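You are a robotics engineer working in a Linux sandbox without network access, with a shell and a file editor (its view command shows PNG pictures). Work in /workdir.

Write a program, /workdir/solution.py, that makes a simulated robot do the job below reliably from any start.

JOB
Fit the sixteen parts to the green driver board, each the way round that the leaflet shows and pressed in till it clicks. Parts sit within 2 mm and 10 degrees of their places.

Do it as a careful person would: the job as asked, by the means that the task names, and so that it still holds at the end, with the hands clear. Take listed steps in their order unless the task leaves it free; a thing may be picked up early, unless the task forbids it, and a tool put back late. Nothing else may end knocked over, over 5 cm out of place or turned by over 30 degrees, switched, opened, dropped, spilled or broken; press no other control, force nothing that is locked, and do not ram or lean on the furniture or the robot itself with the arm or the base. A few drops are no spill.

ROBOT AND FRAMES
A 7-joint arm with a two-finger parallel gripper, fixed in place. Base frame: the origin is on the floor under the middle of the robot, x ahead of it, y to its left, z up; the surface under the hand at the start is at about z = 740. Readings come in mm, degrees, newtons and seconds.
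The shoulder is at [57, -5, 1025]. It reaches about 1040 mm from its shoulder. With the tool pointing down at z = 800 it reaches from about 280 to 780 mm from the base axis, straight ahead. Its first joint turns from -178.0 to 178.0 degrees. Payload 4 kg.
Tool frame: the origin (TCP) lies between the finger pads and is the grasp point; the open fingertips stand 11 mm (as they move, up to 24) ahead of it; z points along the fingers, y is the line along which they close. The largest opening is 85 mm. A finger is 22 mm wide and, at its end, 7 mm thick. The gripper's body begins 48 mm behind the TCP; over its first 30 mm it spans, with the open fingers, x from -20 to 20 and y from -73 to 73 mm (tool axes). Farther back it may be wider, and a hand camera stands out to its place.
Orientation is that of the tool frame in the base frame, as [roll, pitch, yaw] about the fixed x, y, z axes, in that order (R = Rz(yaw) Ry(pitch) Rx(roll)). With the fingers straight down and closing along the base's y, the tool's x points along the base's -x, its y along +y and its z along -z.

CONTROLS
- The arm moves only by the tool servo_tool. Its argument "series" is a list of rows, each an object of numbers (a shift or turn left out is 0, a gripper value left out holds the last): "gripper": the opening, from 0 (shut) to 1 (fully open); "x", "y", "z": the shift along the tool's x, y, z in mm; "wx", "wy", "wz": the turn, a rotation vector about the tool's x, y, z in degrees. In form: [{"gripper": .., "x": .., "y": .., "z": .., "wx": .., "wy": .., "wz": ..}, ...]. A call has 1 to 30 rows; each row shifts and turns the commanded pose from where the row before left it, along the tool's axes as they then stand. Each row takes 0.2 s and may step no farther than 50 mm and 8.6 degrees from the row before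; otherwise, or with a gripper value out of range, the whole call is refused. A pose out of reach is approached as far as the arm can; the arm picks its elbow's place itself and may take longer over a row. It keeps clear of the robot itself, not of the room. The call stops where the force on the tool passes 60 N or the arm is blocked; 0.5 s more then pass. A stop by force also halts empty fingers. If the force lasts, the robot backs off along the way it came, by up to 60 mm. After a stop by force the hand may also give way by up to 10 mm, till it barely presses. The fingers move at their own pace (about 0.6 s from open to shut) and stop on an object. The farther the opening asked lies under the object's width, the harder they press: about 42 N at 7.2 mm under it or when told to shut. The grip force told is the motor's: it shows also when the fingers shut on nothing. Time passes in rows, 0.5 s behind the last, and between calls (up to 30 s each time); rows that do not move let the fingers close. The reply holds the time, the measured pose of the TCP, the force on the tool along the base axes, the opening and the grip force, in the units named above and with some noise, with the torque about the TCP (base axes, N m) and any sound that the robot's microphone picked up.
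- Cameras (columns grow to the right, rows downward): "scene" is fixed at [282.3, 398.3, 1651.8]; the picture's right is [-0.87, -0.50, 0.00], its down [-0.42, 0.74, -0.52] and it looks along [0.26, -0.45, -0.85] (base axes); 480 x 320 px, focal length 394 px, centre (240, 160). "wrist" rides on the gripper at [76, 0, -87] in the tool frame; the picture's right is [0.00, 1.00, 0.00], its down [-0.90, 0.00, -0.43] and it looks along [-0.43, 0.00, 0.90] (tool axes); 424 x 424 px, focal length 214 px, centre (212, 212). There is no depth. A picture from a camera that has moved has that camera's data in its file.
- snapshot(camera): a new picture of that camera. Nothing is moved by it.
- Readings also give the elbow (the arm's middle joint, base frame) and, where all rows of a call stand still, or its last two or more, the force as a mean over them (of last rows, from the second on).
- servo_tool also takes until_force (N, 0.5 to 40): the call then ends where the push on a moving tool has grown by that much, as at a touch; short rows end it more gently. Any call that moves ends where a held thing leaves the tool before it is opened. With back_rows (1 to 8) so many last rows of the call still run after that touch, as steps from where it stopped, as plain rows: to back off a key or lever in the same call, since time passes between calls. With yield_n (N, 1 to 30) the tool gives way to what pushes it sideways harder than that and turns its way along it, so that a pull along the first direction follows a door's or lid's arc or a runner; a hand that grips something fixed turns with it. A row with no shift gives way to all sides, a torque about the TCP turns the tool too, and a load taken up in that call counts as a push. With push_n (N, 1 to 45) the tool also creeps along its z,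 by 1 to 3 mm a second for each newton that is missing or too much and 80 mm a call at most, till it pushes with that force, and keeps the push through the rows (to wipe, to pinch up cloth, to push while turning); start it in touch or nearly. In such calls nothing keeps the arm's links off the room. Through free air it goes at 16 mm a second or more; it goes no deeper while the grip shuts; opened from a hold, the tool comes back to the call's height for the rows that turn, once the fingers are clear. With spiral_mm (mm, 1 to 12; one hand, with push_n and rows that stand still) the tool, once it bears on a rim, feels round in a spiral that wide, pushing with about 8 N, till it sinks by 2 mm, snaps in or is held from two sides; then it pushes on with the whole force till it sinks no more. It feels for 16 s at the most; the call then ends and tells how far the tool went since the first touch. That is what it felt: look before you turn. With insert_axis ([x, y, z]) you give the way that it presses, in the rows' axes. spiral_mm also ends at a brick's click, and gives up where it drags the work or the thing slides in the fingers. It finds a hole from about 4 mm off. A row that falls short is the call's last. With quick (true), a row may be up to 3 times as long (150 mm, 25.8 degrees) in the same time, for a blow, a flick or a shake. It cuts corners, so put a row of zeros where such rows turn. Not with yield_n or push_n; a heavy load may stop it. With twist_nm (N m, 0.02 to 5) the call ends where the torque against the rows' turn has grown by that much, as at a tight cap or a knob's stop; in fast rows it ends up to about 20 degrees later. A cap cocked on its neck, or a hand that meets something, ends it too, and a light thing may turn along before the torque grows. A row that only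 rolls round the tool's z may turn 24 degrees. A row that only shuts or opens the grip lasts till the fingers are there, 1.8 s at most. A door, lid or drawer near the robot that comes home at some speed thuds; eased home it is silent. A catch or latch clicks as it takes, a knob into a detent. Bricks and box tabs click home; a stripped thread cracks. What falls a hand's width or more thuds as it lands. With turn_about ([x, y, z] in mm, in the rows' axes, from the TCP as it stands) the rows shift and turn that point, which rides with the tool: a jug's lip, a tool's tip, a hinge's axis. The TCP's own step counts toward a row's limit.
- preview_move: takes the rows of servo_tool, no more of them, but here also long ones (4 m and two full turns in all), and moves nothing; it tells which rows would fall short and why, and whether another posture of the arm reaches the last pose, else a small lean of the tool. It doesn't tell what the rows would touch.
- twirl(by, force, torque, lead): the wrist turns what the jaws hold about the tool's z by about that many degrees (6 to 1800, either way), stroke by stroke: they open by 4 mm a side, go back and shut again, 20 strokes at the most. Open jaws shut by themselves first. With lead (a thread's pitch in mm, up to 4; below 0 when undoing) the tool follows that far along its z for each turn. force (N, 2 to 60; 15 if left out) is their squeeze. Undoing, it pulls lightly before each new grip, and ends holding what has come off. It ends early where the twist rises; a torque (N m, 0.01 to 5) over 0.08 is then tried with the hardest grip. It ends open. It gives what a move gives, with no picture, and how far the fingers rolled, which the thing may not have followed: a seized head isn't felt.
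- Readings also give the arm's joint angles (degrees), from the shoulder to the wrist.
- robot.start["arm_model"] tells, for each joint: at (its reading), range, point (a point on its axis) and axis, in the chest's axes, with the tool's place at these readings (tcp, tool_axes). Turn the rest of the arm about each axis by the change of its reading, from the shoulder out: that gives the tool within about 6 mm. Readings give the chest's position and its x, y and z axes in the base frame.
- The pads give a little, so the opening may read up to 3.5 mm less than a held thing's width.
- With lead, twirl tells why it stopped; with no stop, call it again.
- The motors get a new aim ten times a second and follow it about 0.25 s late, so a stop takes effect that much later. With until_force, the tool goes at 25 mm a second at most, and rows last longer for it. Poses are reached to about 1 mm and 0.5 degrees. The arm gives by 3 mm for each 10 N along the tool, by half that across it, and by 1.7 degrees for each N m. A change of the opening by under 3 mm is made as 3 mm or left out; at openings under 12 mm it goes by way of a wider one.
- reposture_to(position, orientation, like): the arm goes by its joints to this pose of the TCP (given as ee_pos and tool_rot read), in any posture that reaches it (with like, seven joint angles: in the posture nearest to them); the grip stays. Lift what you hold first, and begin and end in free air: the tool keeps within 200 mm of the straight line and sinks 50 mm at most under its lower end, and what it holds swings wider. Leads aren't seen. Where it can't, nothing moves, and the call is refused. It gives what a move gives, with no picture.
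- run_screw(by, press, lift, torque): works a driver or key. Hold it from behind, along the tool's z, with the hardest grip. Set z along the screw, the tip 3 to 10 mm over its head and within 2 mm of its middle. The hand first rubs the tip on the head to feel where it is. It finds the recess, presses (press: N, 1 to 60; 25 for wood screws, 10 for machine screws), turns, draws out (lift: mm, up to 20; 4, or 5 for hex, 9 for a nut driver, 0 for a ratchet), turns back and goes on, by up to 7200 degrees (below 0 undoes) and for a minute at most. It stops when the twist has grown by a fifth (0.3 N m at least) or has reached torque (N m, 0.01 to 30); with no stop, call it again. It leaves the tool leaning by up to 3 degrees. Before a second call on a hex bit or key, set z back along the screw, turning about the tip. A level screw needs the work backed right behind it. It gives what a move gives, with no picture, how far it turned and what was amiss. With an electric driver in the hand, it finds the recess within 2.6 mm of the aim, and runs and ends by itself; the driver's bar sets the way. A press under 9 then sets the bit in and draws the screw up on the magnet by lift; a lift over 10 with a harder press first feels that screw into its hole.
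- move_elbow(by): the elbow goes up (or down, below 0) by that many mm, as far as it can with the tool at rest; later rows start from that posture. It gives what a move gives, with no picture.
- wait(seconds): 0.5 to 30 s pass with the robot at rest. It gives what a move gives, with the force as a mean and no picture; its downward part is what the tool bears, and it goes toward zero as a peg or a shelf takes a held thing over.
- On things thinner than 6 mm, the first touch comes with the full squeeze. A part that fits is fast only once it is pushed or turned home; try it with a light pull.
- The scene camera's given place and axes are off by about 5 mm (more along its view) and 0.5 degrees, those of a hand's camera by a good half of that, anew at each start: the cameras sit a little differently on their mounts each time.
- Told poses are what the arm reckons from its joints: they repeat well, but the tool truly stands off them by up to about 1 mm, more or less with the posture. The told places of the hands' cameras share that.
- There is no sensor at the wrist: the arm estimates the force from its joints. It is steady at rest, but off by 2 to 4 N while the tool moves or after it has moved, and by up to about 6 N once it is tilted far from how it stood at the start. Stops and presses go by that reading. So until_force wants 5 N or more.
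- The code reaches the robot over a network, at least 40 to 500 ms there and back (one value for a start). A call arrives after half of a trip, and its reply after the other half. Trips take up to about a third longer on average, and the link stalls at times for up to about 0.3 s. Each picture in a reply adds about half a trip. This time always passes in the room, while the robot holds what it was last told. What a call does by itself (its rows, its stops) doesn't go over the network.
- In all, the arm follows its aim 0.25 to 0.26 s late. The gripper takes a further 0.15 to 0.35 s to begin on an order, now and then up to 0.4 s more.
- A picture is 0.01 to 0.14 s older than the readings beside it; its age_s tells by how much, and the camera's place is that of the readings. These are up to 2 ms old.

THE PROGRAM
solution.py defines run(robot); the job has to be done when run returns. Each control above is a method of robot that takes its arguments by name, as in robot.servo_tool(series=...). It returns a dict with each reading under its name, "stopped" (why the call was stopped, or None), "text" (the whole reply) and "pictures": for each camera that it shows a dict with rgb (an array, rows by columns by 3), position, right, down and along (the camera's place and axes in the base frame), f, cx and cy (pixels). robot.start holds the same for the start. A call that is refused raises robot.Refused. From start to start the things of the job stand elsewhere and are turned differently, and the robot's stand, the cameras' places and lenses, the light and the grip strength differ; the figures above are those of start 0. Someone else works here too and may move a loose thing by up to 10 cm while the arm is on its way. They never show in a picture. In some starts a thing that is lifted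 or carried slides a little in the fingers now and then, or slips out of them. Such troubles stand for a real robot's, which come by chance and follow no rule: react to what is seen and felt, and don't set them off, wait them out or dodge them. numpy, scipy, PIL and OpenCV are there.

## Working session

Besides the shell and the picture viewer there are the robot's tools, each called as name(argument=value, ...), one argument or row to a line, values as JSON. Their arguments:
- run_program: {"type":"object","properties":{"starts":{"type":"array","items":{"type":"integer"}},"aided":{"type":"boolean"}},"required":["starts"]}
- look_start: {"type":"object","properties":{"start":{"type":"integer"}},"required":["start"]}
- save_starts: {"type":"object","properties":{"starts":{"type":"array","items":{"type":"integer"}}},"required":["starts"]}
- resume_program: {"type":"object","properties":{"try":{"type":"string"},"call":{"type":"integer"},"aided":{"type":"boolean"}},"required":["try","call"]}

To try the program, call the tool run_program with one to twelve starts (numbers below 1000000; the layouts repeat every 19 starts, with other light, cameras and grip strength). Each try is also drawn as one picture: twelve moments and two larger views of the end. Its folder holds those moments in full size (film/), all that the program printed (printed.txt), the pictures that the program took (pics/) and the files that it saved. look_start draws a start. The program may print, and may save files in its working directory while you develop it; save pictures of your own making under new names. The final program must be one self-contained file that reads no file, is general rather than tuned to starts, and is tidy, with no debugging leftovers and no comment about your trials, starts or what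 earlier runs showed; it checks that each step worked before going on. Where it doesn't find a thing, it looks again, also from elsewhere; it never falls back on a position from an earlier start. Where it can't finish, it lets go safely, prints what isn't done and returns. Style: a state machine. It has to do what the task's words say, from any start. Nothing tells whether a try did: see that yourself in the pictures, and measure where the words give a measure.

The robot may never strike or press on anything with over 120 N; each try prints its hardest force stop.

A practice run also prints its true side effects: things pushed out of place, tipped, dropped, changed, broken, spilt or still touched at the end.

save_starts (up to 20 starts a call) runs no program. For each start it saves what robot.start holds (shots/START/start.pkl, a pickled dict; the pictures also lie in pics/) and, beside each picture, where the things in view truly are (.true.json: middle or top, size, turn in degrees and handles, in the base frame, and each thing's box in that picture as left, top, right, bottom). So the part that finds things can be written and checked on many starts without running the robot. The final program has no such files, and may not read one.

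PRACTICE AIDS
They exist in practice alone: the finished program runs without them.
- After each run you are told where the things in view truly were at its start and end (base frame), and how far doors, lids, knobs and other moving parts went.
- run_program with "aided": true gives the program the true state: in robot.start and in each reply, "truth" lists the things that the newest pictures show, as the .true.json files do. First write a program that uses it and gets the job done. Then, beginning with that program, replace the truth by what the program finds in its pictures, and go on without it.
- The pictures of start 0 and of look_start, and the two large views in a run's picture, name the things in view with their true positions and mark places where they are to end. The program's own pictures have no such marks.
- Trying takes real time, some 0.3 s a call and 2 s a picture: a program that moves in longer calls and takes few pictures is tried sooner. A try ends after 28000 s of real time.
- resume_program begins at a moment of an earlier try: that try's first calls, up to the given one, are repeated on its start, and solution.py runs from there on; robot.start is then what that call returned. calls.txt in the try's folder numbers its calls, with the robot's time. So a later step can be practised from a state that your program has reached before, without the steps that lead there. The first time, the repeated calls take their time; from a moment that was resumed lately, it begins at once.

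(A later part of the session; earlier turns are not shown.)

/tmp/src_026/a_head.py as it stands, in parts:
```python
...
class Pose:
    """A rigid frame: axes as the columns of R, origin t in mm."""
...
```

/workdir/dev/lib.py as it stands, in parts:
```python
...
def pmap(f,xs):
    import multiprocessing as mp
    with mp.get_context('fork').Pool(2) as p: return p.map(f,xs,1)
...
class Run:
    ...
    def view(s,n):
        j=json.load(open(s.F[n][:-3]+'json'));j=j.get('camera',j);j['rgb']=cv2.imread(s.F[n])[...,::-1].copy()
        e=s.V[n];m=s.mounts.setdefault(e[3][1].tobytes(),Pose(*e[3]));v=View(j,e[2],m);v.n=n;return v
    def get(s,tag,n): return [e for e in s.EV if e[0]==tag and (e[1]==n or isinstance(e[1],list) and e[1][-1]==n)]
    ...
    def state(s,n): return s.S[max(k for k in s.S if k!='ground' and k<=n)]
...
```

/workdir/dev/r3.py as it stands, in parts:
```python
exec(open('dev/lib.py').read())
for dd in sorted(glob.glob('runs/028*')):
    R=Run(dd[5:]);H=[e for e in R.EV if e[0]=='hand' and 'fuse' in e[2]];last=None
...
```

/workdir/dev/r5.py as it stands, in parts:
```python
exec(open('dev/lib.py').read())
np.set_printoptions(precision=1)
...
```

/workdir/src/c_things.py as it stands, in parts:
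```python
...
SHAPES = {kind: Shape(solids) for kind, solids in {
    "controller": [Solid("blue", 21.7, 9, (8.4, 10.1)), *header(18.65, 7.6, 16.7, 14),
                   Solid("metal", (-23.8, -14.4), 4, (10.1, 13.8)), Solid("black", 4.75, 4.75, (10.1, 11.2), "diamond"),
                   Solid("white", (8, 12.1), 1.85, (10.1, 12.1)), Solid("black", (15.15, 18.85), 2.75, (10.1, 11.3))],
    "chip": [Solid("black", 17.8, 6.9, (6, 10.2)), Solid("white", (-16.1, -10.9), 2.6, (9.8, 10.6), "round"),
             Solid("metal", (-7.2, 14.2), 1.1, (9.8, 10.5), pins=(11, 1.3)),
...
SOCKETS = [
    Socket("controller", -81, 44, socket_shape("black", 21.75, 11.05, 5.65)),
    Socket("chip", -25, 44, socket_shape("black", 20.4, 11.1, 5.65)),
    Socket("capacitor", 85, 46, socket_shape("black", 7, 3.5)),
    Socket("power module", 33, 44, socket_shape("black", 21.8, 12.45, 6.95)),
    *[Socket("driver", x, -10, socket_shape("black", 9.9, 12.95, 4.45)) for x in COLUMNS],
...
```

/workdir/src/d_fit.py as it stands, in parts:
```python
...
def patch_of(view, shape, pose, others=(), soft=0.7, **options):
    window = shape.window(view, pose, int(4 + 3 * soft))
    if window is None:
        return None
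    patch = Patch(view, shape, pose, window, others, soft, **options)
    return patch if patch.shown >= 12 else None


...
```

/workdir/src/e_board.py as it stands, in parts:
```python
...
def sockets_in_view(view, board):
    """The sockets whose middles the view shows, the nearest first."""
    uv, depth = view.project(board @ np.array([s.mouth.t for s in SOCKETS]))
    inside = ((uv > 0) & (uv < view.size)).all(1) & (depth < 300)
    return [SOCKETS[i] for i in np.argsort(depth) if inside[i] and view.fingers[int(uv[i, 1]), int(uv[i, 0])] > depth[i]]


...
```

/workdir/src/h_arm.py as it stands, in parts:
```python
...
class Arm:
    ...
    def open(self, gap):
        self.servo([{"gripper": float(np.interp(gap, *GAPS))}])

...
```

```bash
cd /workdir && cat > dev/r6.py <<'EOF'
exec(open('dev/lib.py').read())
def one(dd):
    R=Run(dd[5:]);out=[];hands={e[1] for e in R.EV if e[0]=='hand'}
    keys=sorted(k for k in R.S if k!='ground')
    for n in sorted(R.V):
        if n in hands or not R.F[n] or n<keys[0]: continue
        st=R.S[min([k for k in keys if k>=n] or [keys[-1]])];st0=R.state(n);B=Pose(*st['board']);v=R.view(n)
        fitted={SOCKETS[i]:Pose(*p) for i,p in st['fitted'].items()}
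        if st['fitted'].keys()!=st0['fitted'].keys() and n not in keys: continue
        for s in sockets_in_view(v,B):
            dist=np.linalg.norm(B@s.mouth.t-v.camera.t)
            if dist>220: continue
            others=[(SHAPES[k.kind],B@p) for k,p in fitted.items() if k is not s]
            a=patch_of(v,s.shape,B@s.mouth,others,0.9,stiffness=5);b=patch_of(v,SHAPES[s.kind],B@fitted.get(s,s.home),others+[(s.shape,B@s.mouth)],0.9,stiffness=5)
            if a and b and a.shown>0.7*a.cover.sum() and b.shown>0.5*b.cover.sum(): out.append((dd[-2:],n,SOCKETS.index(s),s.kind,s in fitted,a.misfit,b.misfit,dist))
    return out
D=sum(pmap(one,sorted(glob.glob('runs/028*'))),[]);pickle.dump(D,open('/tmp/r6.pkl','wb'))
for k in SHAPES:
    for f in(0,1):
        x=np.array([d[5:7] for d in D if d[3]==k and d[4]==f])
        if len(x): print(k[:6],'full ' if f else 'empty',len(x),'bare',np.percentile(x[:,0],[2,10,50,90,98]),'part',np.percentile(x[:,1],[2,10,50,90,98]),'logratio',np.percentile(np.log(x[:,0]/x[:,1]),[2,10,50,90,98]))
EOF
python3 dev/r6.py
```

```text
contro full  77 bare [0.33 0.42 0.6  0.81 0.94] part [0.13 0.24 0.34 0.53 0.74] logratio [0.05 0.17 0.49 0.89 1.03]
chip empty 77 bare [0.1  0.39 0.57 0.76 0.85] part [0.33 0.53 0.84 1.17 1.29] logratio [-1.15 -0.56 -0.42 -0.29  0.14]
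chip full  58 bare [0.26 0.41 0.64 0.79 0.91] part [0.18 0.25 0.33 0.46 0.57] logratio [-0.16  0.17  0.63  0.83  1.09]
capaci empty 23 bare [0.05 0.06 0.15 0.55 0.65] part [0.16 0.22 0.72 1.15 1.28] logratio [-2.48 -2.26 -1.3  -0.6  -0.35]
capaci full  161 bare [0.07 0.11 0.28 0.83 1.21] part [0.14 0.18 0.27 0.61 0.94] logratio [-1.35 -0.88 -0.05  0.85  1.09]
power  empty 32 bare [0.03 0.04 0.12 0.45 0.52] part [0.13 0.16 0.35 0.61 0.73] logratio [-2.   -1.63 -1.18 -0.07 -0.01]
power  full  168 bare [0.42 0.53 0.78 1.11 1.24] part [0.15 0.24 0.39 0.63 0.8 ] logratio [0.08 0.2  0.75 1.14 1.26]
driver empty 156 bare [0.03 0.05 0.09 0.21 0.38] part [0.16 0.22 0.4  0.71 0.99] logratio [-2.34 -2.01 -1.53 -0.77 -0.18]
driver full  442 bare [0.27 0.35 0.63 0.98 1.11] part [0.16 0.22 0.38 0.67 0.87] logratio [-0.11  0.09  0.47  0.85  1.04]
plug empty 230 bare [0.06 0.08 0.16 0.29 0.4 ] part [0.33 0.42 0.77 1.31 1.47] logratio [-2.52 -2.26 -1.58 -0.84 -0.45]
plug full  306 bare [0.07 0.09 0.2  0.7  1.01] part [0.13 0.17 0.26 0.46 0.56] logratio [-1.47 -1.14 -0.24  0.95  1.24]
relay empty 217 bare [0.02 0.03 0.08 0.18 0.38] part [0.23 0.37 0.79 1.52 1.73] logratio [-3.91 -3.19 -2.26 -1.23 -0.66]
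relay full  106 bare [0.06 0.09 0.2  0.82 0.93] part [0.13 0.16 0.29 0.44 0.95] logratio [-1.52 -1.08 -0.32  0.93  1.27]
yellow empty 47 bare [0.14 0.16 0.25 0.48 0.76] part [0.35 0.62 0.89 1.24 1.6 ] logratio [-2.   -1.78 -1.3  -0.48  0.19]
yellow full  118 bare [0.08 0.11 0.25 0.62 0.82] part [0.17 0.2  0.31 0.48 0.56] logratio [-1.33 -0.92 -0.21  0.65  0.83]
red fu empty 181 bare [0.06 0.07 0.16 0.29 0.41] part [0.32 0.39 0.68 1.18 1.37] logratio [-2.09 -1.91 -1.52 -0.91 -0.49]
red fu full  15 bare [0.12 0.14 0.26 0.47 0.63] part [0.11 0.13 0.21 0.42 0.61] logratio [-0.47 -0.38 -0.    0.64  0.84]
```

```bash
cd /workdir && wc -l src/*.py && cat src/a_head.py src/b_shape.py src/c_things.py
```

```text
    82 src/a_head.py
   129 src/b_shape.py
    88 src/c_things.py
   201 src/d_fit.py
   176 src/e_board.py
   120 src/f_ground.py
   346 src/g_parts.py
   280 src/h_arm.py
   261 src/i_grasp.py
   528 src/j_job.py
  2211 total
import collections
import contextlib
import functools
import itertools
import math

import cv2
import numpy as np
from scipy import ndimage, optimize, spatial
from scipy.spatial.transform import Rotation

cv2.setNumThreads(1)


# --------------------------------------------------------------------------- geometry

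X, Y, Z = np.eye(3)


def turn(vector):
    """Rotation matrix of a rotation vector in degrees."""
    return cv2.Rodrigues(np.radians(np.asarray(vector, float)))[0]


def turn_of(matrix):
    """Rotation vector, in degrees, of a rotation matrix."""
    return Rotation.from_matrix(matrix).as_rotvec(degrees=True)


def unit(vector):
    return vector / np.linalg.norm(vector)


def angle_between(a, b):
    return math.degrees(math.acos(np.clip(unit(a) @ unit(b), -1, 1)))


def swing(a, b):
    """The shortest rotation that takes direction a to direction b."""
    axis = np.cross(a, b)
    if np.linalg.norm(axis) < 1e-6:
        axis = np.cross(a, X if abs(unit(a)[0]) < 0.9 else Y)
    return turn(unit(axis) * angle_between(a, b))


def skew(v):
    return np.array([[0, -v[2], v[1]], [v[2], 0, -v[0]], [-v[1], v[0], 0]])


class Pose:
    """A rigid frame: axes as the columns of R, origin t in mm."""

    def __init__(self, R=None, t=(0, 0, 0)):
        self.R = np.eye(3) if R is None else np.asarray(R, float)
        self.t = np.asarray(t, float)

    def __matmul__(self, other):
        if isinstance(other, Pose):
            return Pose(self.R @ other.R, self.R @ other.t + self.t)
        return np.asarray(other, float) @ self.R.T + self.t

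    def inv(self):
        return Pose(self.R.T, -self.R.T @ self.t)

    def shifted(self, shift):
        return Pose(self.R, self.t + shift)

    def nudged(self, twist):
        """Shifted by twist[:3] and turned about its own origin by twist[3:] (radians, outer axes)."""
        return Pose(turn(np.degrees(twist[3:])) @ self.R, self.t + twist[:3])

    def angle_to(self, other):
        return math.degrees(math.acos(np.clip((np.sum(self.R * other.R) - 1) / 2, -1, 1)))


CORNERS = np.array(list(itertools.product((0, 1), repeat=3)), bool)


def corners(lo, hi):
    return np.where(CORNERS, np.asarray(hi, float)[..., None, :], np.asarray(lo, float)[..., None, :])


# --------------------------------------------------------------------------- shapes

COLOURS = {
    "black": (39, 36, 34), "grey": (80, 76, 73), "metal": (145, 134, 124), "white": (190, 181, 170),
    "gold": (118, 84, 34), "yellow": (187, 142, 34), "orange": (170, 87, 32), "red": (162, 47, 40),
    "maroon": (105, 33, 28), "purple": (72, 39, 76), "navy": (49, 50, 77), "blue": (47, 66, 116), "green": (56, 107, 58),
}
MATERIALS = list(COLOURS)
FACES = 12
NORMALS = np.array([-X, X, -Y, Y, -Z, Z])
SECTORS = np.radians((np.arange(FACES - 2) + 0.5) * 360 / (FACES - 2) - 180)
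ROUND_NORMALS = np.vstack([-Z, Z, np.c_[np.cos(SECTORS), np.sin(SECTORS), 0 * SECTORS]])


class Solid:
    """A box, an upright cylinder ("round"), a box turned by 45 degrees ("diamond") or a row of pins."""

    def __init__(self, material, x, y, z, form="box", pins=None):
        spans = [(-s, s) if np.isscalar(s) else s for s in (x, y, z)]
        self.lo, self.hi = np.sort(np.array(spans, float)).T
        self.material, self.form, self.pins = material, form, pins

    def shifted(self, shift):
        return Solid(self.material, *zip(self.lo + shift, self.hi + shift), self.form, self.pins)

    def tips(self):
        """The corners, or for a round solid points on its two rims."""
        if self.form == "box":
            return corners(self.lo, self.hi)
        bearings = np.radians(np.arange(0, 360, 22.5 if self.form == "round" else 90))
        ring = np.array([(math.cos(b), math.sin(b), z) for b in bearings for z in (-1, 1)])
        return (self.lo + self.hi + ring * (self.hi - self.lo)) / 2

    def hit(self, origin, rays, inverse):
        """Ray lengths to this solid (inf for a miss) and the faces that the rays meet."""
        middle, half = (self.lo + self.hi) / 2, (self.hi - self.lo) / 2
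        o = (origin - middle).astype("f4")
        half = half.astype("f4")
        if self.form == "diamond":
            eighth = turn(45 * Z).astype("f4")
            o, half = eighth @ o, half * np.float32([0.7071, 0.7071, 1])
            inverse = 1 / (np.tensordot(eighth, rays, 1) + 1e-9)
        base = inverse * -o[:, None, None]
        spread = np.abs(inverse) * half[:, None, None]
        near, far = base - spread, base + spread
        if self.form == "round":
            a = rays[0] ** 2 + rays[1] ** 2 + 1e-9
            b = (o[0] * rays[0] + o[1] * rays[1]) / a
            root = b * b - (o[0] ** 2 + o[1] ** 2 - half[0] ** 2) / a
            chord = np.sqrt(np.maximum(root, 0))
            length = np.maximum(-b - chord, near[2])
            inside = (root > 0) & (length < np.minimum(chord - b, far[2]))
            bearing = np.arctan2(o[1] + length * rays[1], o[0] + length * rays[0])
            sector = np.minimum((bearing / np.pi + 1) / 2 * (FACES - 2), FACES - 3).astype("i2")
            face = np.where(length == near[2], rays[2] < 0, 2 + sector)
        else:
            length = np.maximum(np.maximum(near[0], near[1]), near[2])
            leave = np.minimum(np.minimum(far[0], far[1]), far[2])
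            inside = length < leave
            face = np.where(length == near[2], 4 + int(o[2] > 0), np.where(length == near[1], 2 + int(o[1] > 0), int(o[0] > 0)))
            if self.pins:
                count, width = self.pins
                axis = int(half[1] > half[0])
                pitch = (2 * half[axis] - width) / (count - 1)
                a, b = ((o[axis] + half[axis] + t * rays[axis]) / pitch for t in (length, leave))
                inside &= np.floor(np.maximum(a, b)) > np.minimum(a, b) - width / pitch
        return np.where(inside & (length > 0), length, np.inf), face


class Shape:
    """A rigid set of solids that can be drawn as a camera sees it."""

    def __init__(self, solids):
        self.solids = solids
        self.corners = corners([s.lo for s in solids], [s.hi for s in solids])
        self.lo, self.hi = self.corners.min((0, 1)), self.corners.max((0, 1))
        self.middle = (self.lo + self.hi) / 2
        self.radius = np.linalg.norm(self.hi - self.lo) / 2
        self.material = np.repeat([MATERIALS.index(s.material) for s in solids], FACES)
        self.normals = np.vstack([ROUND_NORMALS if s.form == "round" else np.tile(NORMALS, (2, 1)) for s in solids])

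    def hull(self):
        return spatial.ConvexHull(np.vstack([s.tips() for s in self.solids]))

    def tips(self):
        return self.hull.points[self.hull.vertices]

    def window(self, view, pose, margin):
        """The pixel window (left, top, right, bottom) round the shape, or None if it is out of sight."""
        uv, depth = view.project(pose @ self.corners.reshape(-1, 3))
        if depth.min() < 20:
            return None
        lo = np.maximum(np.floor(uv.min(0) - margin), 0).astype(int)
        hi = np.minimum(np.ceil(uv.max(0) + margin), view.size).astype(int)
        return (*lo, *hi) if (hi - lo).min() > 2 * margin else None

    def may_cover(self, view, pose, window):
        uv, depth = view.project(pose @ corners(self.lo, self.hi))
        return depth.max() > 10 and (uv.min(0) < window[2:]).all() and (uv.max(0) > window[:2]).all()

    def draw(self, view, pose, window, fine=1):
        """Face numbers (-1 for none) and depths in a window, with fine x fine rays to a pixel."""
        left, top, right, bottom = window
        row, column = np.ogrid[:(bottom - top) * fine, :(right - left) * fine]
        u = left + (column + (row % fine + 0.5) / fine) / fine
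        v = top + (row + 1 - (column % fine + 0.5) / fine) / fine
        camera = pose.inv() @ view.camera
        x, y = ((u - view.centre[0]) / view.f).astype("f4"), ((v - view.centre[1]) / view.f).astype("f4")
        axes = camera.R.astype("f4")[:, :, None, None]
        rays = axes[:, 0] * x + axes[:, 1] * y + axes[:, 2]
        inverse = 1 / (rays + np.float32(1e-9))
        label, depth = np.full(x.shape, -1, "i4"), np.full(x.shape, np.inf, "f4")
        uv, ahead = view.project(pose @ self.corners)
        uv[ahead.min(1) < 10, :2] = (left, top), (right, bottom)
        uv = np.clip(uv, -1e5, 1e5)
        first = np.maximum((uv.min(1) - (left, top)) * fine - 1, 0).astype(int)
        last = np.minimum((uv.max(1) - (left, top)) * fine + 2, x.shape[::-1]).astype(int)
        for number, (solid, a, b) in enumerate(zip(self.solids, first, last)):
            if b[0] > a[0] and b[1] > a[1]:
                part = np.s_[..., a[1]:b[1], a[0]:b[0]]
                length, face = solid.hit(camera.t, rays[part], inverse[part])
                nearer = length < depth[part]
                np.copyto(depth[part], length, where=nearer)
                np.copyto(label[part], face + number * FACES, where=nearer)
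        return label, depth


# --------------------------------------------------------------------------- the parts and the board
#
# A part's origin lies at its pin tips, and its axes are those of the board when it is fitted as the leaflet shows.
# The board's x runs to the right and its y up in the leaflet's view from above; z = 0 is the top of the sockets.

def pair(make):
    return [solid for side in (1, -1) for solid in make(side)]


def header(length, row, reach, count):
    """The two pin rows under a module, along x."""
    return pair(lambda s: [Solid("black", length, (s * row - 1.27, s * row + 1.27), (6, 8.5)),
                           Solid("gold", reach, (s * row - 0.35, s * row + 0.35), (0, 10.6), pins=(count, 0.8))])


def fuse(colour):
    return [Solid(colour, 9.4, 1.75, (6.1, 17.6)), Solid(colour, 9.4, 2.4, (17.6, 19)),
            Solid("metal", 7.3, 0.35, (0, 6.1), pins=(2, 5.2))]


SHAPES = {kind: Shape(solids) for kind, solids in {
    "controller": [Solid("blue", 21.7, 9, (8.4, 10.1)), *header(18.65, 7.6, 16.7, 14),
                   Solid("metal", (-23.8, -14.4), 4, (10.1, 13.8)), Solid("black", 4.75, 4.75, (10.1, 11.2), "diamond"),
                   Solid("white", (8, 12.1), 1.85, (10.1, 12.1)), Solid("black", (15.15, 18.85), 2.75, (10.1, 11.3))],
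    "chip": [Solid("black", 17.8, 6.9, (6, 10.2)), Solid("white", (-16.1, -10.9), 2.6, (9.8, 10.6), "round"),
             Solid("metal", (-7.2, 14.2), 1.1, (9.8, 10.5), pins=(11, 1.3)),
             *pair(lambda s: [Solid("metal", 16.7, (s * 7.7, s * 8.1), (0, 6), pins=(14, 0.9)),
                              Solid("metal", 17.1, (s * 6.9, s * 8.1), (5.4, 8.6), pins=(14, 1.4))])],
    "capacitor": [Solid("navy", 7.8, 7.8, (6, 29.6), "round"), Solid("metal", 6.4, 6.4, (28, 29.8), "round"),
                  Solid("white", (-4.8, 8.1), 6.45, (6.1, 29.55), "round"), Solid("white", (3.8, 7.5), 2.8, (28, 29.9)),
                  Solid("metal", 4.1, 0.45, (0, 6), pins=(2, 0.7))],
    "power module": [Solid("maroon", 21.15, 10.15, (8.5, 10.35)), *header(18.65, 8.8, 16.8, 14),
                     Solid("metal", (-20.05, -12.05), 4, (10.35, 20), "round"), Solid("black", (-10.5, -1.3), 4.4, (10.35, 14.2)),
                     Solid("black", (1, 13.05), 5.8, (10.35, 17)), Solid("blue", (14.8, 19.6), 4.65, (10.35, 20.1))],
    "driver": [Solid("purple", 7.55, 10.05, (8.45, 10.25)), Solid("gold", 4.7, (-0.45, 9.35), (10.25, 20.6)),
               Solid("white", 2.1, (-8.8, -4.6), (10.25, 12.1), "round"),
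               *pair(lambda s: [Solid("black", (s * 5.1, s * 7.55), 9.9, (6, 8.45)),
                                Solid("gold", (s * 5.9, s * 6.65), 8.3, (0, 10.6), pins=(8, 0.9))])],
    "plug": [Solid("green", 7.8, (-7.35, 5.3), (6.1, 19.7)), Solid("green", 6.8, 3.8, (0, 6.1)),
             Solid("black", 6.8, (-7.6, -7.3), (9, 15.9), pins=(3, 3.6)),
             *[Solid("metal", (x - 1.5, x + 1.5), (-3, 0), (18.7, 20.1), "round") for x in (-5, 0, 5)]],
    "relay": [Solid("orange", 14.2, 6.25, (9.2, 31.7)), Solid("black", 14.2, 6.25, (6.2, 9.2)),
              *pair(lambda s: [Solid("metal", 11, (s * 3.65, s * 4.15), (0, 6.2), pins=(4, 2.6))])],
    "yellow fuse": fuse("yellow"),
    "red fuse": fuse("red"),
}.items()}


def twins(kind):
    """The turns of a part after which it looks and fits the same."""
    return [np.eye(3), turn(180 * Z)] if kind in ("relay", "yellow fuse", "red fuse") else [np.eye(3)]


def socket_shape(colour, x, y, bar=0.0):
    """An open box of these half sizes, with a bar between its two grooves."""
    solids = [Solid("gold", x - 2.4, y - 2.4, (-6.9, -6.4))]
    for outer, inner, top in ((0, 1.25, 0), (1.25, 2.4, -0.6)):
        solids += pair(lambda s: [Solid(colour, x - outer, (s * (y - outer), s * (y - inner)), (-6.9, top)),
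                                  Solid(colour, (s * (x - outer), s * (x - inner)), y - inner, (-6.9, top))])
    if bar:
        solids.append(Solid(colour, *((x - 2.4, bar) if x > y else (bar, y - 2.4)), (-6.9, 0)))
    return Shape(solids)


class Socket:
    """A place on the board for one kind of part."""

    def __init__(self, kind, x, y, shape):
        self.kind, self.shape = kind, shape
        self.mouth, self.home = Pose(t=(x, y, 0)), Pose(t=(x, y, -6))


SQUARE = np.array([(1, 1, 0), (-1, 1, 0), (-1, -1, 0), (1, -1, 0)])
BOARD_SHAPE = Shape([Solid("grey", (-124, 126), 80, (-24, -13)), Solid("green", (-107, 109), 70, (-13, -7))])
BOARD_UNDERSIDE = np.vstack([*np.linspace((1, 0, -22) + SQUARE * (125, 80, 0), (1, 0, -22) + np.roll(SQUARE, 1, 0) * (125, 80, 0), 200),
                             *[(1, 0, -24) + corner * (113, 68, 0) + SQUARE * 7 for corner in SQUARE]])
COLUMNS = (-89, -49, -9, 31)
SOCKETS = [
    Socket("controller", -81, 44, socket_shape("black", 21.75, 11.05, 5.65)),
    Socket("chip", -25, 44, socket_shape("black", 20.4, 11.1, 5.65)),
    Socket("capacitor", 85, 46, socket_shape("black", 7, 3.5)),
    Socket("power module", 33, 44, socket_shape("black", 21.8, 12.45, 6.95)),
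    *[Socket("driver", x, -10, socket_shape("black", 9.9, 12.95, 4.45)) for x in COLUMNS],
    *[Socket("plug", x, -54, socket_shape("green", 9.85, 6.8)) for x in COLUMNS],
    Socket("yellow fuse", 95, 14, socket_shape("yellow", 10.2, 3.7)),
    Socket("red fuse", 67, 14, socket_shape("red", 10.2, 3.7)),
    *[Socket("relay", 81, y, socket_shape("black", 13.75, 7.3, 1.95)) for y in (-18, -54)],
]
```

```bash
cd /workdir && cat src/j_job.py | head -450
```

```text
# --------------------------------------------------------------------------- the job

SURVEY = [(550, 0, (-330, -60, 210, 480)), (650, 15, (360, 100, -160, -380)), (770, 25, (-260, -30, 200, 430))]
SURVEY_SHIFTS = [(0, 0, 1000), (-45, 70, 965), (-70, -60, 980), (-130, 20, 955)]
HOVER, PROBES = 4.5, [0, 1.3, -1.3, 0]
WIPE = np.array([(2.5, 0), (-2.5, 0), (0, 0), (0, 2), (0, -2), (0, 0)])
PICKS_PER_ROUND, ROUNDS = 12, 2


class Job:
    """A state machine: each state is a method that does one step, checks it and gives the next state."""

    def __init__(self, robot):
        self.arm = Arm(robot)
        self.board = self.ground = self.socket = self.part = self.hold = self.last_place = None
        self.loose, self.fitted, self.mirages = [], {}, []
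        self.tries, self.surveys, self.round = collections.Counter(), 0, 1

    # ---- what is known

    def bodies(self, without=None):
        """The shapes and poses of the sockets and of all parts but one."""
        return ([(s.shape, self.board @ s.mouth) for s in SOCKETS] + [(SHAPES[s.kind], self.board @ pose) for s, pose in self.fitted.items()]
                + [(p.shape, p.pose) for p in self.loose if p is not without])

    def obstacles(self, without=None):
        if self.ground is None:
            return Obstacles(Relief(np.full(Relief.SIZE, BOARD_TOP + 30, "f4")))
        return Obstacles(self.ground.relief.with_bodies([(BOARD_SHAPE, self.board)] + self.bodies(without)))

    def bedding(self):
        """The relief that loose parts rest on."""
        return self.ground.relief.with_bodies([(BOARD_SHAPE, self.board)] + self.bodies()[:len(SOCKETS) + len(self.fitted)])

    def evidences(self, views, without=None):
        bodies = self.bodies(without)
        return [Evidence(view, self.ground, self.board, bodies) for view in views]

    def missing(self):
        return collections.Counter(s.kind for s in SOCKETS if s not in self.fitted) - collections.Counter(p.kind for p in self.loose)

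    def replace(self, old, new=None):
        self.loose = [p for p in self.loose if p is not old] + ([new] if new else [])
        if old is self.part:
            self.part = new

    def spot_missing(self, views):
        """Adds the parts that these views show and that are not known yet."""
        def is_new(part):
            return not any(map(part.overlaps, self.loose)) and not any(
                kind == part.kind and np.linalg.norm(place - part.middle) < 12 for kind, place in self.mirages)

        while self.missing() and (found := spot_parts(self.evidences(views), self.missing(), self.ground, self.bedding(), is_new)):
            self.loose += found

    def study(self, part, views):
        """Sightings, the best first, of a loose part from the views that show its place."""
        evidences = showing(self.evidences(views, part), part.middle, 6)
        return locate(part.kind, evidences, part.pose, self.bedding(), self.bodies(part)) if evidences else []

    def spots(self, obstacles):
        return free_spots(self.ground, obstacles, self.arm.aim.t, [place for _, place in self.mirages])

    def refind_board(self, views):
        """Fits the board, which may have been pushed or have tipped, to new views. Tells whether it is there."""
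        others = [(p.shape, p.pose) for p in self.loose]
        board, _, misfit = fit_board(views, self.board, (None, None, 2.2, 1.5, 1, 0.7, 0.7), self.fitted, others)
        if misfit < BOARD_MISFIT:
            self.board = board
        return misfit < BOARD_MISFIT

    def track_board(self, views, others=()):
        """Finds the board as it shows around the socket in new views. Tells whether it is still in its place."""
        others = [(p.shape, p.pose) for p in self.loose] + list(others)
        self.local, misfits = adjust_board(views, self.board, self.socket, self.fitted, others)
        moved = np.linalg.norm(self.local @ self.socket.mouth.t - self.board @ self.socket.mouth.t)
        return moved < 3.5 and (len(misfits) < 3 or np.median(misfits) < BOARD_MISFIT)

    def track_held(self, view, jarred=False):
        """Follows the part in the fingers. Tells whether it is there."""
        if self.arm.gap < 2.5:
            return False
        self.hold = in_hand(self.socket.kind, view, self.gripped, self.bodies(), jarred)
        return True

    def offset(self, pose, board):
        """A part's pose in the frame of the socket's mouth."""
        return (board @ Pose(self.twin, self.socket.mouth.t)).inv() @ pose

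    # ---- looking

    def look_at(self, place, earlier=(), distance=110):
        """A view of a place from a new side, as a list; empty if the camera cannot get there."""
        obstacles = self.obstacles()
        pose = viewpoint(place, obstacles, self.arm.aim, earlier, distance)
        return [self.arm.look()] if pose and self.arm.travel(pose, obstacles, gap=OPEN) else []

    def look_around(self, places, distance):
        views = []
        for place in places:
            views += self.look_at(place, views, distance)
        return views

    def look_over_board(self, count):
        return self.look_around([self.board @ (x, 0, 0) for x in np.linspace(-50, 50, count)], 160)

    def look_over_table(self):
        views, obstacles = [], self.obstacles()
        shift = np.array(SURVEY_SHIFTS[self.surveys % len(SURVEY_SHIFTS)])
        self.surveys += 1
        for x, lean, ys in SURVEY:
            for y in ys:
                axes = pointing_down(0, leaning(lean, 0))
                if self.arm.travel(Pose(axes, shift + (x, min(y, 480 - shift[1]), 0) - axes @ CAMERA_IN_TOOL.t), obstacles, gap=OPEN):
                    views.append(self.arm.look())
        return views

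    # ---- states: finding things

    def survey(self):
        """Finds the tray, the leaflet, the board and the parts, and calibrates the camera's mount on the board."""
        views = self.look_over_table()
        board, tray = spot_board(views), find_tray(views)
        leaflet = tray and (find_leaflet(views, tray) or tray @ Pose(turn(LEAFLET_LEAN * Y), (TRAY_SHAPE.hi[0] + 20, 0, 0)))
        if board and tray:
            self.board, self.ground = board, Ground(views, tray, leaflet)
            if near := self.look_over_board(5):
                board = fit_board(near, board, (None,), self.fitted)[0]
                self.board, self.arm.mount, misfit = fit_board(near + views, board, (None, None, 2.2, 1.5, 1, 0.7, 0.7), self.fitted, calibrate=True)
                if misfit < BOARD_MISFIT:
                    self.ground, self.loose = Ground(views, find_tray(views) or tray, leaflet), []
                    self.spot_missing(views + near)
                    return self.choose
        self.tries["survey"] += 1
        return self.survey if self.tries["survey"] < 5 else self.leave

    def choose(self):
        """Takes up the next empty socket in the leaflet's order, and a part for it."""
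        waiting = [s for s in SOCKETS if s not in self.fitted and self.tries[s] < PICKS_PER_ROUND * self.round]
        if not waiting:
            return self.review
        if waiting[0] is not self.socket:
            self.socket, self.searches = waiting[0], 0
        parts = [p for p in self.loose if p.kind == self.socket.kind]
        if not parts:
            return self.seek
        on_board = {p: (np.abs((self.board.inv() @ p.middle)[:2]) < BOARD_SHAPE.hi[:2]).all() for p in parts}
        self.part = min(parts, key=lambda p: (not on_board[p], np.linalg.norm(p.middle - self.arm.aim.t) + 300 * self.doubt() * RANDOM.random()))
        return self.inspect

    def doubt(self):
        """How much chance is let into the plans, so that what has failed is not done again the same way."""
        return min(1.5 * self.tries["failures", self.socket], 6)

    def failed(self, state):
        self.tries["failures", self.socket] += 1
        return state

    def seek(self):
        """Looks for a part that is not where it was: first around its last place, then all over the table."""
        self.searches += 1
        if self.last_place is not None:
            places = [self.last_place + turn(bearing * Z) @ X * 45 for bearing in (0, 120, 240)]
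            views, self.last_place = self.look_around(places, 190), None
        elif self.searches < 8:
            views = self.look_over_table() + self.look_over_board(2)
            if not self.refind_board(views):
                return self.survey
            self.loose = [p for p in self.loose if (near := showing(self.evidences(views, p), p.middle, 3))
                          and Sighting(p.kind, p.pose, None, 0.17, near, None).support > 0]
        else:
            self.tries[self.socket] = PICKS_PER_ROUND * self.round
            return self.choose
        self.spot_missing(views)
        return self.choose

    def inspect(self):
        """Looks at the part from several sides until it is sure how it lies, and at its neighbours with it."""
        if self.tries[self.socket] >= PICKS_PER_ROUND * self.round:
            return self.choose
        views, sightings = self.look_at(self.part.middle), None
        for count in range(2, 7):
            views += self.look_at(self.part.middle, views)
            found = self.study(self.part, views)
            if not found or not found[0].is_real():
                if found and found[0].support > 0 and count < 4:
                    continue
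                return self.dismiss(views)
            self.replace(self.part, found[0])
            if sightings is None:
                self.study_neighbours(views)
            sightings = found
            if count > 2 and lead(sightings) > 0.145 - 0.015 * count and self.part.misfit < (0.45 if self.part.kind in MODULE_TOPS else 0.27):
                break
        self.unsure = lead(sightings) < 0.07 and self.part.kind != "capacitor" and self.tries["unsure", self.socket] < 2
        self.tries["unsure", self.socket] += self.unsure
        self.mirages = [m for m in self.mirages if m[0] != self.part.kind]
        return self.pick

    def study_neighbours(self, views):
        self.spot_missing(views)
        for other in [p for p in self.loose if p is not self.part and np.linalg.norm(p.middle - self.part.middle) < 65]:
            if (seen := self.study(other, views)) and not seen[0].overlaps(self.part):
                self.replace(other, seen[0] if seen[0].is_real() else None)

    def dismiss(self, views):
        """Notes that the part is not where it seemed to be."""
        self.mirages.append((self.part.kind, self.part.middle))
        self.last_place = self.part.middle
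        self.replace(self.part)
        self.spot_missing(views)
        self.tries[self.socket] += 0.5
        return self.choose

    # ---- states: handling a part

    def pick(self):
        """Chooses a grasp, checks the part's place from just above it, and takes it."""
        self.tries[self.socket] += 1
        arm, part, obstacles = self.arm, self.part, self.obstacles(self.part)
        sunk = np.clip(self.bedding().clearance(part.pose @ part.shape.tips), -2, 2)
        part.pose = part.pose.shifted(-sunk * Z)
        self.plan = Plan(self.socket, self.board, obstacles)
        choice, rough = self.plan.first_grasp(part.pose, obstacles, self.doubt()), False
        if choice is None or self.tries["failures", self.socket] % 4 == 3:
            choice, rough = rough_grasp(part, obstacles, self.doubt()), True
            if choice is None or self.tries["failures", self.socket] % 4 == 2:
                return self.drag
            self.failed(None)
        _, grasp, self.width, slack = choice
        tool = part.pose @ grasp
        fingers = tool @ hand_points(self.width, slack)[0]
        gap, self.away = obstacles.fine.clearance(fingers), unit(Z - tool.R[2, 1] * tool.R[:, 1])
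        height = max((part.pose @ part.shape.tips)[:, 2].max() - fingers[:, 2].min() + 6, 14)
        if not arm.travel(tool.shifted(height * self.away), self.obstacles(), gap=self.width + 2 * slack):
            return self.failed(self.inspect)

        view, expected = arm.look(), part.pose.shifted(sunk * Z)
        prior = (expected, information(Pose(t=part.middle), expected.t, (0.5, 0.5, 0.35), (0.8, 0.8, 1)))
        seen = Sighting(part.kind, *refine(part.kind, [view], expected, self.bodies(part), prior=prior, wary=True), self.evidences([view], part), None)
        if seen.support < 0.15 * part.support or np.linalg.norm(seen.middle - part.middle) > 4:
            return self.failed(self.inspect)

        tool = seen.pose @ grasp
        arm.reach(tool.shifted(height * self.away), rest=0)
        reached = arm.reach(tool.shifted(3 * self.away), rest=0)
        if reached and not arm.reach(tool.shifted(-(gap + 2 if gap < 1 else 0) * self.away), 0.7):
            arm.shift(max(gap, 0.3) * self.away)
        if reached:
            tool = arm.measured()
            arm.open(0)
        gripped = reached and arm.gap > 2.5
        if not gripped:
            arm.open(self.width + 2 * slack)
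        arm.shift(8 * self.away, 4, rest=0)
        arm.shift(24 * Z, rest=2)
        if not gripped:
            return self.failed(self.inspect)
        self.replace(part)
        self.last_place = part.middle
        hold = tool.inv() @ seen.pose
        hold = Pose(swing(hold.R @ grasp.R[:, 1], Y) @ hold.R, hold @ part.shape.middle) @ Pose(t=-part.shape.middle)
        self.hold = self.gripped = hold.shifted(-(hold @ grasp.t)[1] * Y)
        return self.put_aside if rough or not -3.2 < arm.gap - self.width < 2.2 else self.weigh

    def drag(self):
        """Slides a part that cannot be gripped to a better place, with the shut fingertips on its top."""
        arm, part, obstacles = self.arm, self.part, self.obstacles(self.part)
        points = part.pose @ lattice(part.shape.solids, 1.5)
        points = points[np.linalg.norm((points - part.pose @ weight_middle(part.kind))[:, :2], axis=1) < 4]
        tool = poking(points[points[:, 2].argmax()], obstacles, arm.aim.R)
        shift = dragging(part, self.ground, obstacles, self.doubt())
        if tool and shift is not None and arm.travel(tool.shifted(12 * Z), self.obstacles(), gap=0):
            arm.follow([tool.shifted(-6 * Z)], 1.5, until_force=TOUCH)
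            arm.shift(shift, 3, push_n=5, insert_axis=(arm.aim.R.T @ -Z).tolist())
            arm.withdraw(35 * Z)
            part.pose, part.middle = part.pose.shifted(shift / 2), part.middle + shift / 2
        return self.failed(self.inspect)

    def weigh(self):
        """Sees how the part sits in the fingers, and decides whether it can go in like that."""
        if not self.track_held(self.arm.look()):
            return self.lost
        obstacles = self.obstacles()
        cost, self.twin = self.plan.entry(self.hold, self.width, obstacles)
        if cost >= REGRASP or self.unsure:
            other, self.place = self.plan.staging(self.hold, self.width, self.spots(obstacles), obstacles, self.doubt())
            if other < cost + 50 * self.unsure:
                return self.stage
        self.misses = 0
        return self.carry if np.isfinite(cost) else self.failed(self.put_aside)

    def load(self):
        return self.hold @ lattice(SHAPES[self.socket.kind].solids, 5)

    def stage(self):
        """Sets the part down on another side, or turned, for a better grasp."""
        arm = self.arm
        if not arm.travel((self.place @ self.hold.inv()).shifted(14 * Z), self.obstacles(), self.load()):
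            return self.failed(self.put_aside)
        view = arm.look()
        if not self.track_held(view):
            return self.lost
        return self.set_down(self.place @ self.hold.inv(), view)

    def put_aside(self):
        """Sets the part down as it hangs, on free ground."""
        arm, obstacles = self.arm, self.obstacles()
        if arm.gap > 2.5:
            tool = setting_down(arm.aim, self.load(), self.spots(obstacles), self.width, obstacles)
            if arm.travel(tool.shifted(16 * Z), obstacles, self.load()):
                return self.set_down(tool, arm.look())
            self.tries["stuck"] += 1
            if arm.gap > 2.5:
                return self.put_aside if self.tries["stuck"] < 12 else self.leave
        return self.lost

    def set_down(self, tool, view):
        arm, kind = self.arm, self.socket.kind
        if arm.reach(tool.shifted(4 * Z), rest=0):
            arm.reach(tool.shifted(-4 * Z), 0.7)
        if arm.gap < 2.5:
            return self.lost
        pose = arm.measured() @ self.hold
        arm.open(max(self.width, arm.gap) + 2 * WIDE)
        arm.withdraw(35 * unit(Z - tool.R[2, 1] * tool.R[:, 1]))
        self.part = Sighting(kind, pose, None, 0.17, self.evidences([view]), None)
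        self.loose.append(self.part)
        self.hold = None
        return self.inspect

    def lost(self):
        """The part has left the fingers: it is looked for below them."""
        self.hold, self.last_place, self.searches = None, np.array([*(self.arm.aim @ (0, 0, 20))[:2], FOAM]), 0
        self.mirages = []
        self.arm.shift(max(BOARD_TOP + 85 - self.arm.aim.t[2], 0) * Z)
        return self.seek

    # ---- states: fitting a part

    def over_socket(self, height, probe=0):
        """The tool pose that holds the part this high over its socket, moved by a probe along it."""
        tool = self.local @ Pose(self.twin, self.socket.mouth.t + height * Z) @ self.hold.inv()
        return tool.shifted(probe * self.socket_axes()[0])

    def socket_axes(self):
        """The directions along and across the socket."""
        return self.local.R.T[np.argsort(-self.socket.shape.hi[:2])]

    def observe(self):
        """Follows the held part and the board in a new view. Gives the state to go to if one of them is gone."""
        view = self.arm.look()
        if not self.track_held(view, self.misses > 0):
            return self.lost
        if not self.track_board([view], [(SHAPES[self.socket.kind], view.tool @ self.hold)]):
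            self.arm.shift(25 * Z)
            return self.failed(self.resurvey)
        return None

    def resurvey(self):
        """Frees the hand and finds the board anew."""
        if self.hold:
            self.put_aside()
        return self.choose if self.refind_board(self.look_over_board(4)) else self.survey

    def carry(self):
        """Brings the part over its socket."""
        self.local = self.board
        if not self.arm.travel(self.over_socket(30), self.obstacles(), self.load()):
            return self.failed(self.put_aside) if self.arm.gap > 2.5 else self.lost
        return self.observe() or self.align

    def align(self):
        """Steers the pins over the socket's mouth by what the camera sees of both."""
        arm, probe = self.arm, PROBES[self.misses]
        for _ in range(4):
            cost, twin = self.plan.entry(self.hold, self.width, self.obstacles())
            if not np.isfinite(cost) or not np.allclose(twin, self.twin):
                arm.shift(25 * Z)
                return self.failed(self.put_aside)
            arm.reach(self.over_socket(HOVER, probe), 5, rest=2)
            if trouble := self.observe():
                return trouble
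            goal = self.over_socket(HOVER, probe)
            if np.linalg.norm(goal.t - arm.measured().t) < 2 and goal.angle_to(arm.measured()) < 2:
                break
        arm.trim(goal, self.hold.t)
        return self.insert

    def bear(self, force, rest, wipe=()):
        """Pushes towards the socket with this force, and goes along with the board where it tips under it."""
        arm, mouth = self.arm, self.socket.mouth.t
        board = pressed(self.local, mouth, force, self.ground.relief)
        down = -board.R[:, 2]
        goal = (board @ self.tipped.inv() @ arm.aim).shifted((self.tipped @ mouth - board @ mouth) @ down * down)
        arm.push(down, force, rest, [goal, *(goal.shifted(step @ self.socket_axes()) for step in wipe)])
        self.tipped = board

    def depth(self):
        """How deep the held part's pins are in the socket."""
        return -min(self.offset(self.arm.measured() @ hold, self.tipped).t[2] for hold in (self.hold, self.gripped))

    def insert(self):
        """Wipes the pins into the socket's mouth under a light push, then pushes harder until they click or sink no more."""
        arm = self.arm
        arm.shift((1.5 - HOVER) * self.local.R[:, 2], 1.5, rest=0)
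        self.tipped, arm.clicks = self.local, 0
        self.bear(5, 8)
        self.bear(8, 3, WIPE)
        for force in (15, 24, 31):
            if not arm.clicks and (force < 30 or self.depth() > 1.8 and self.socket.kind not in MODULE_TOPS):
                self.bear(force, 10)
        inside = arm.clicks or self.depth() > 2.2
        self.bear(3, 8)
        if arm.gap < 2.5:
            return self.lost
        if inside:
            return self.release
        self.misses += 1
        arm.withdraw(14 * Z)
        return self.observe() or self.align if self.misses < len(PROBES) else self.failed(self.put_aside)

    def release(self):
        arm = self.arm
        arm.open(arm.gap + 3.5)
        arm.withdraw(self.local.R[:, 2] * (SHAPES[self.socket.kind].hi[2] + 12))
        self.hold, self.presses = None, 0
        return self.verify

    def verify(self):
        """Checks the board's place. A part that has clicked is fitted; any other is looked at: it stands proud or has fallen over."""
        arm, socket, kind = self.arm, self.socket, self.socket.kind
        arm.open(45)
        views = [arm.look()]
        pose = Pose(self.twin, socket.home.t if arm.clicks else socket.mouth.t - BARRIER * Z)
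        if arm.clicks:
            self.fitted[socket] = pose
        if self.track_board(views, [(SHAPES[kind], self.board @ pose)] * (not arm.clicks)):
            self.board = slid(self.board, self.local, socket.mouth.t)
        elif not self.refind_board(self.look_over_board(4)):
            return self.survey
        if arm.clicks:
            return self.choose
        pose = self.board @ pose
        prior = (pose, information(pose, pose.t, (0.7, 0.7, 2), (6, 6, 2)))
        self.part = Sighting(kind, *refine(kind, views, pose, self.bodies(), prior=prior), self.evidences(views), None)
        if self.part.misfit > 0.4 or not self.stands_in_socket(self.part):
            for _ in range(2):
```

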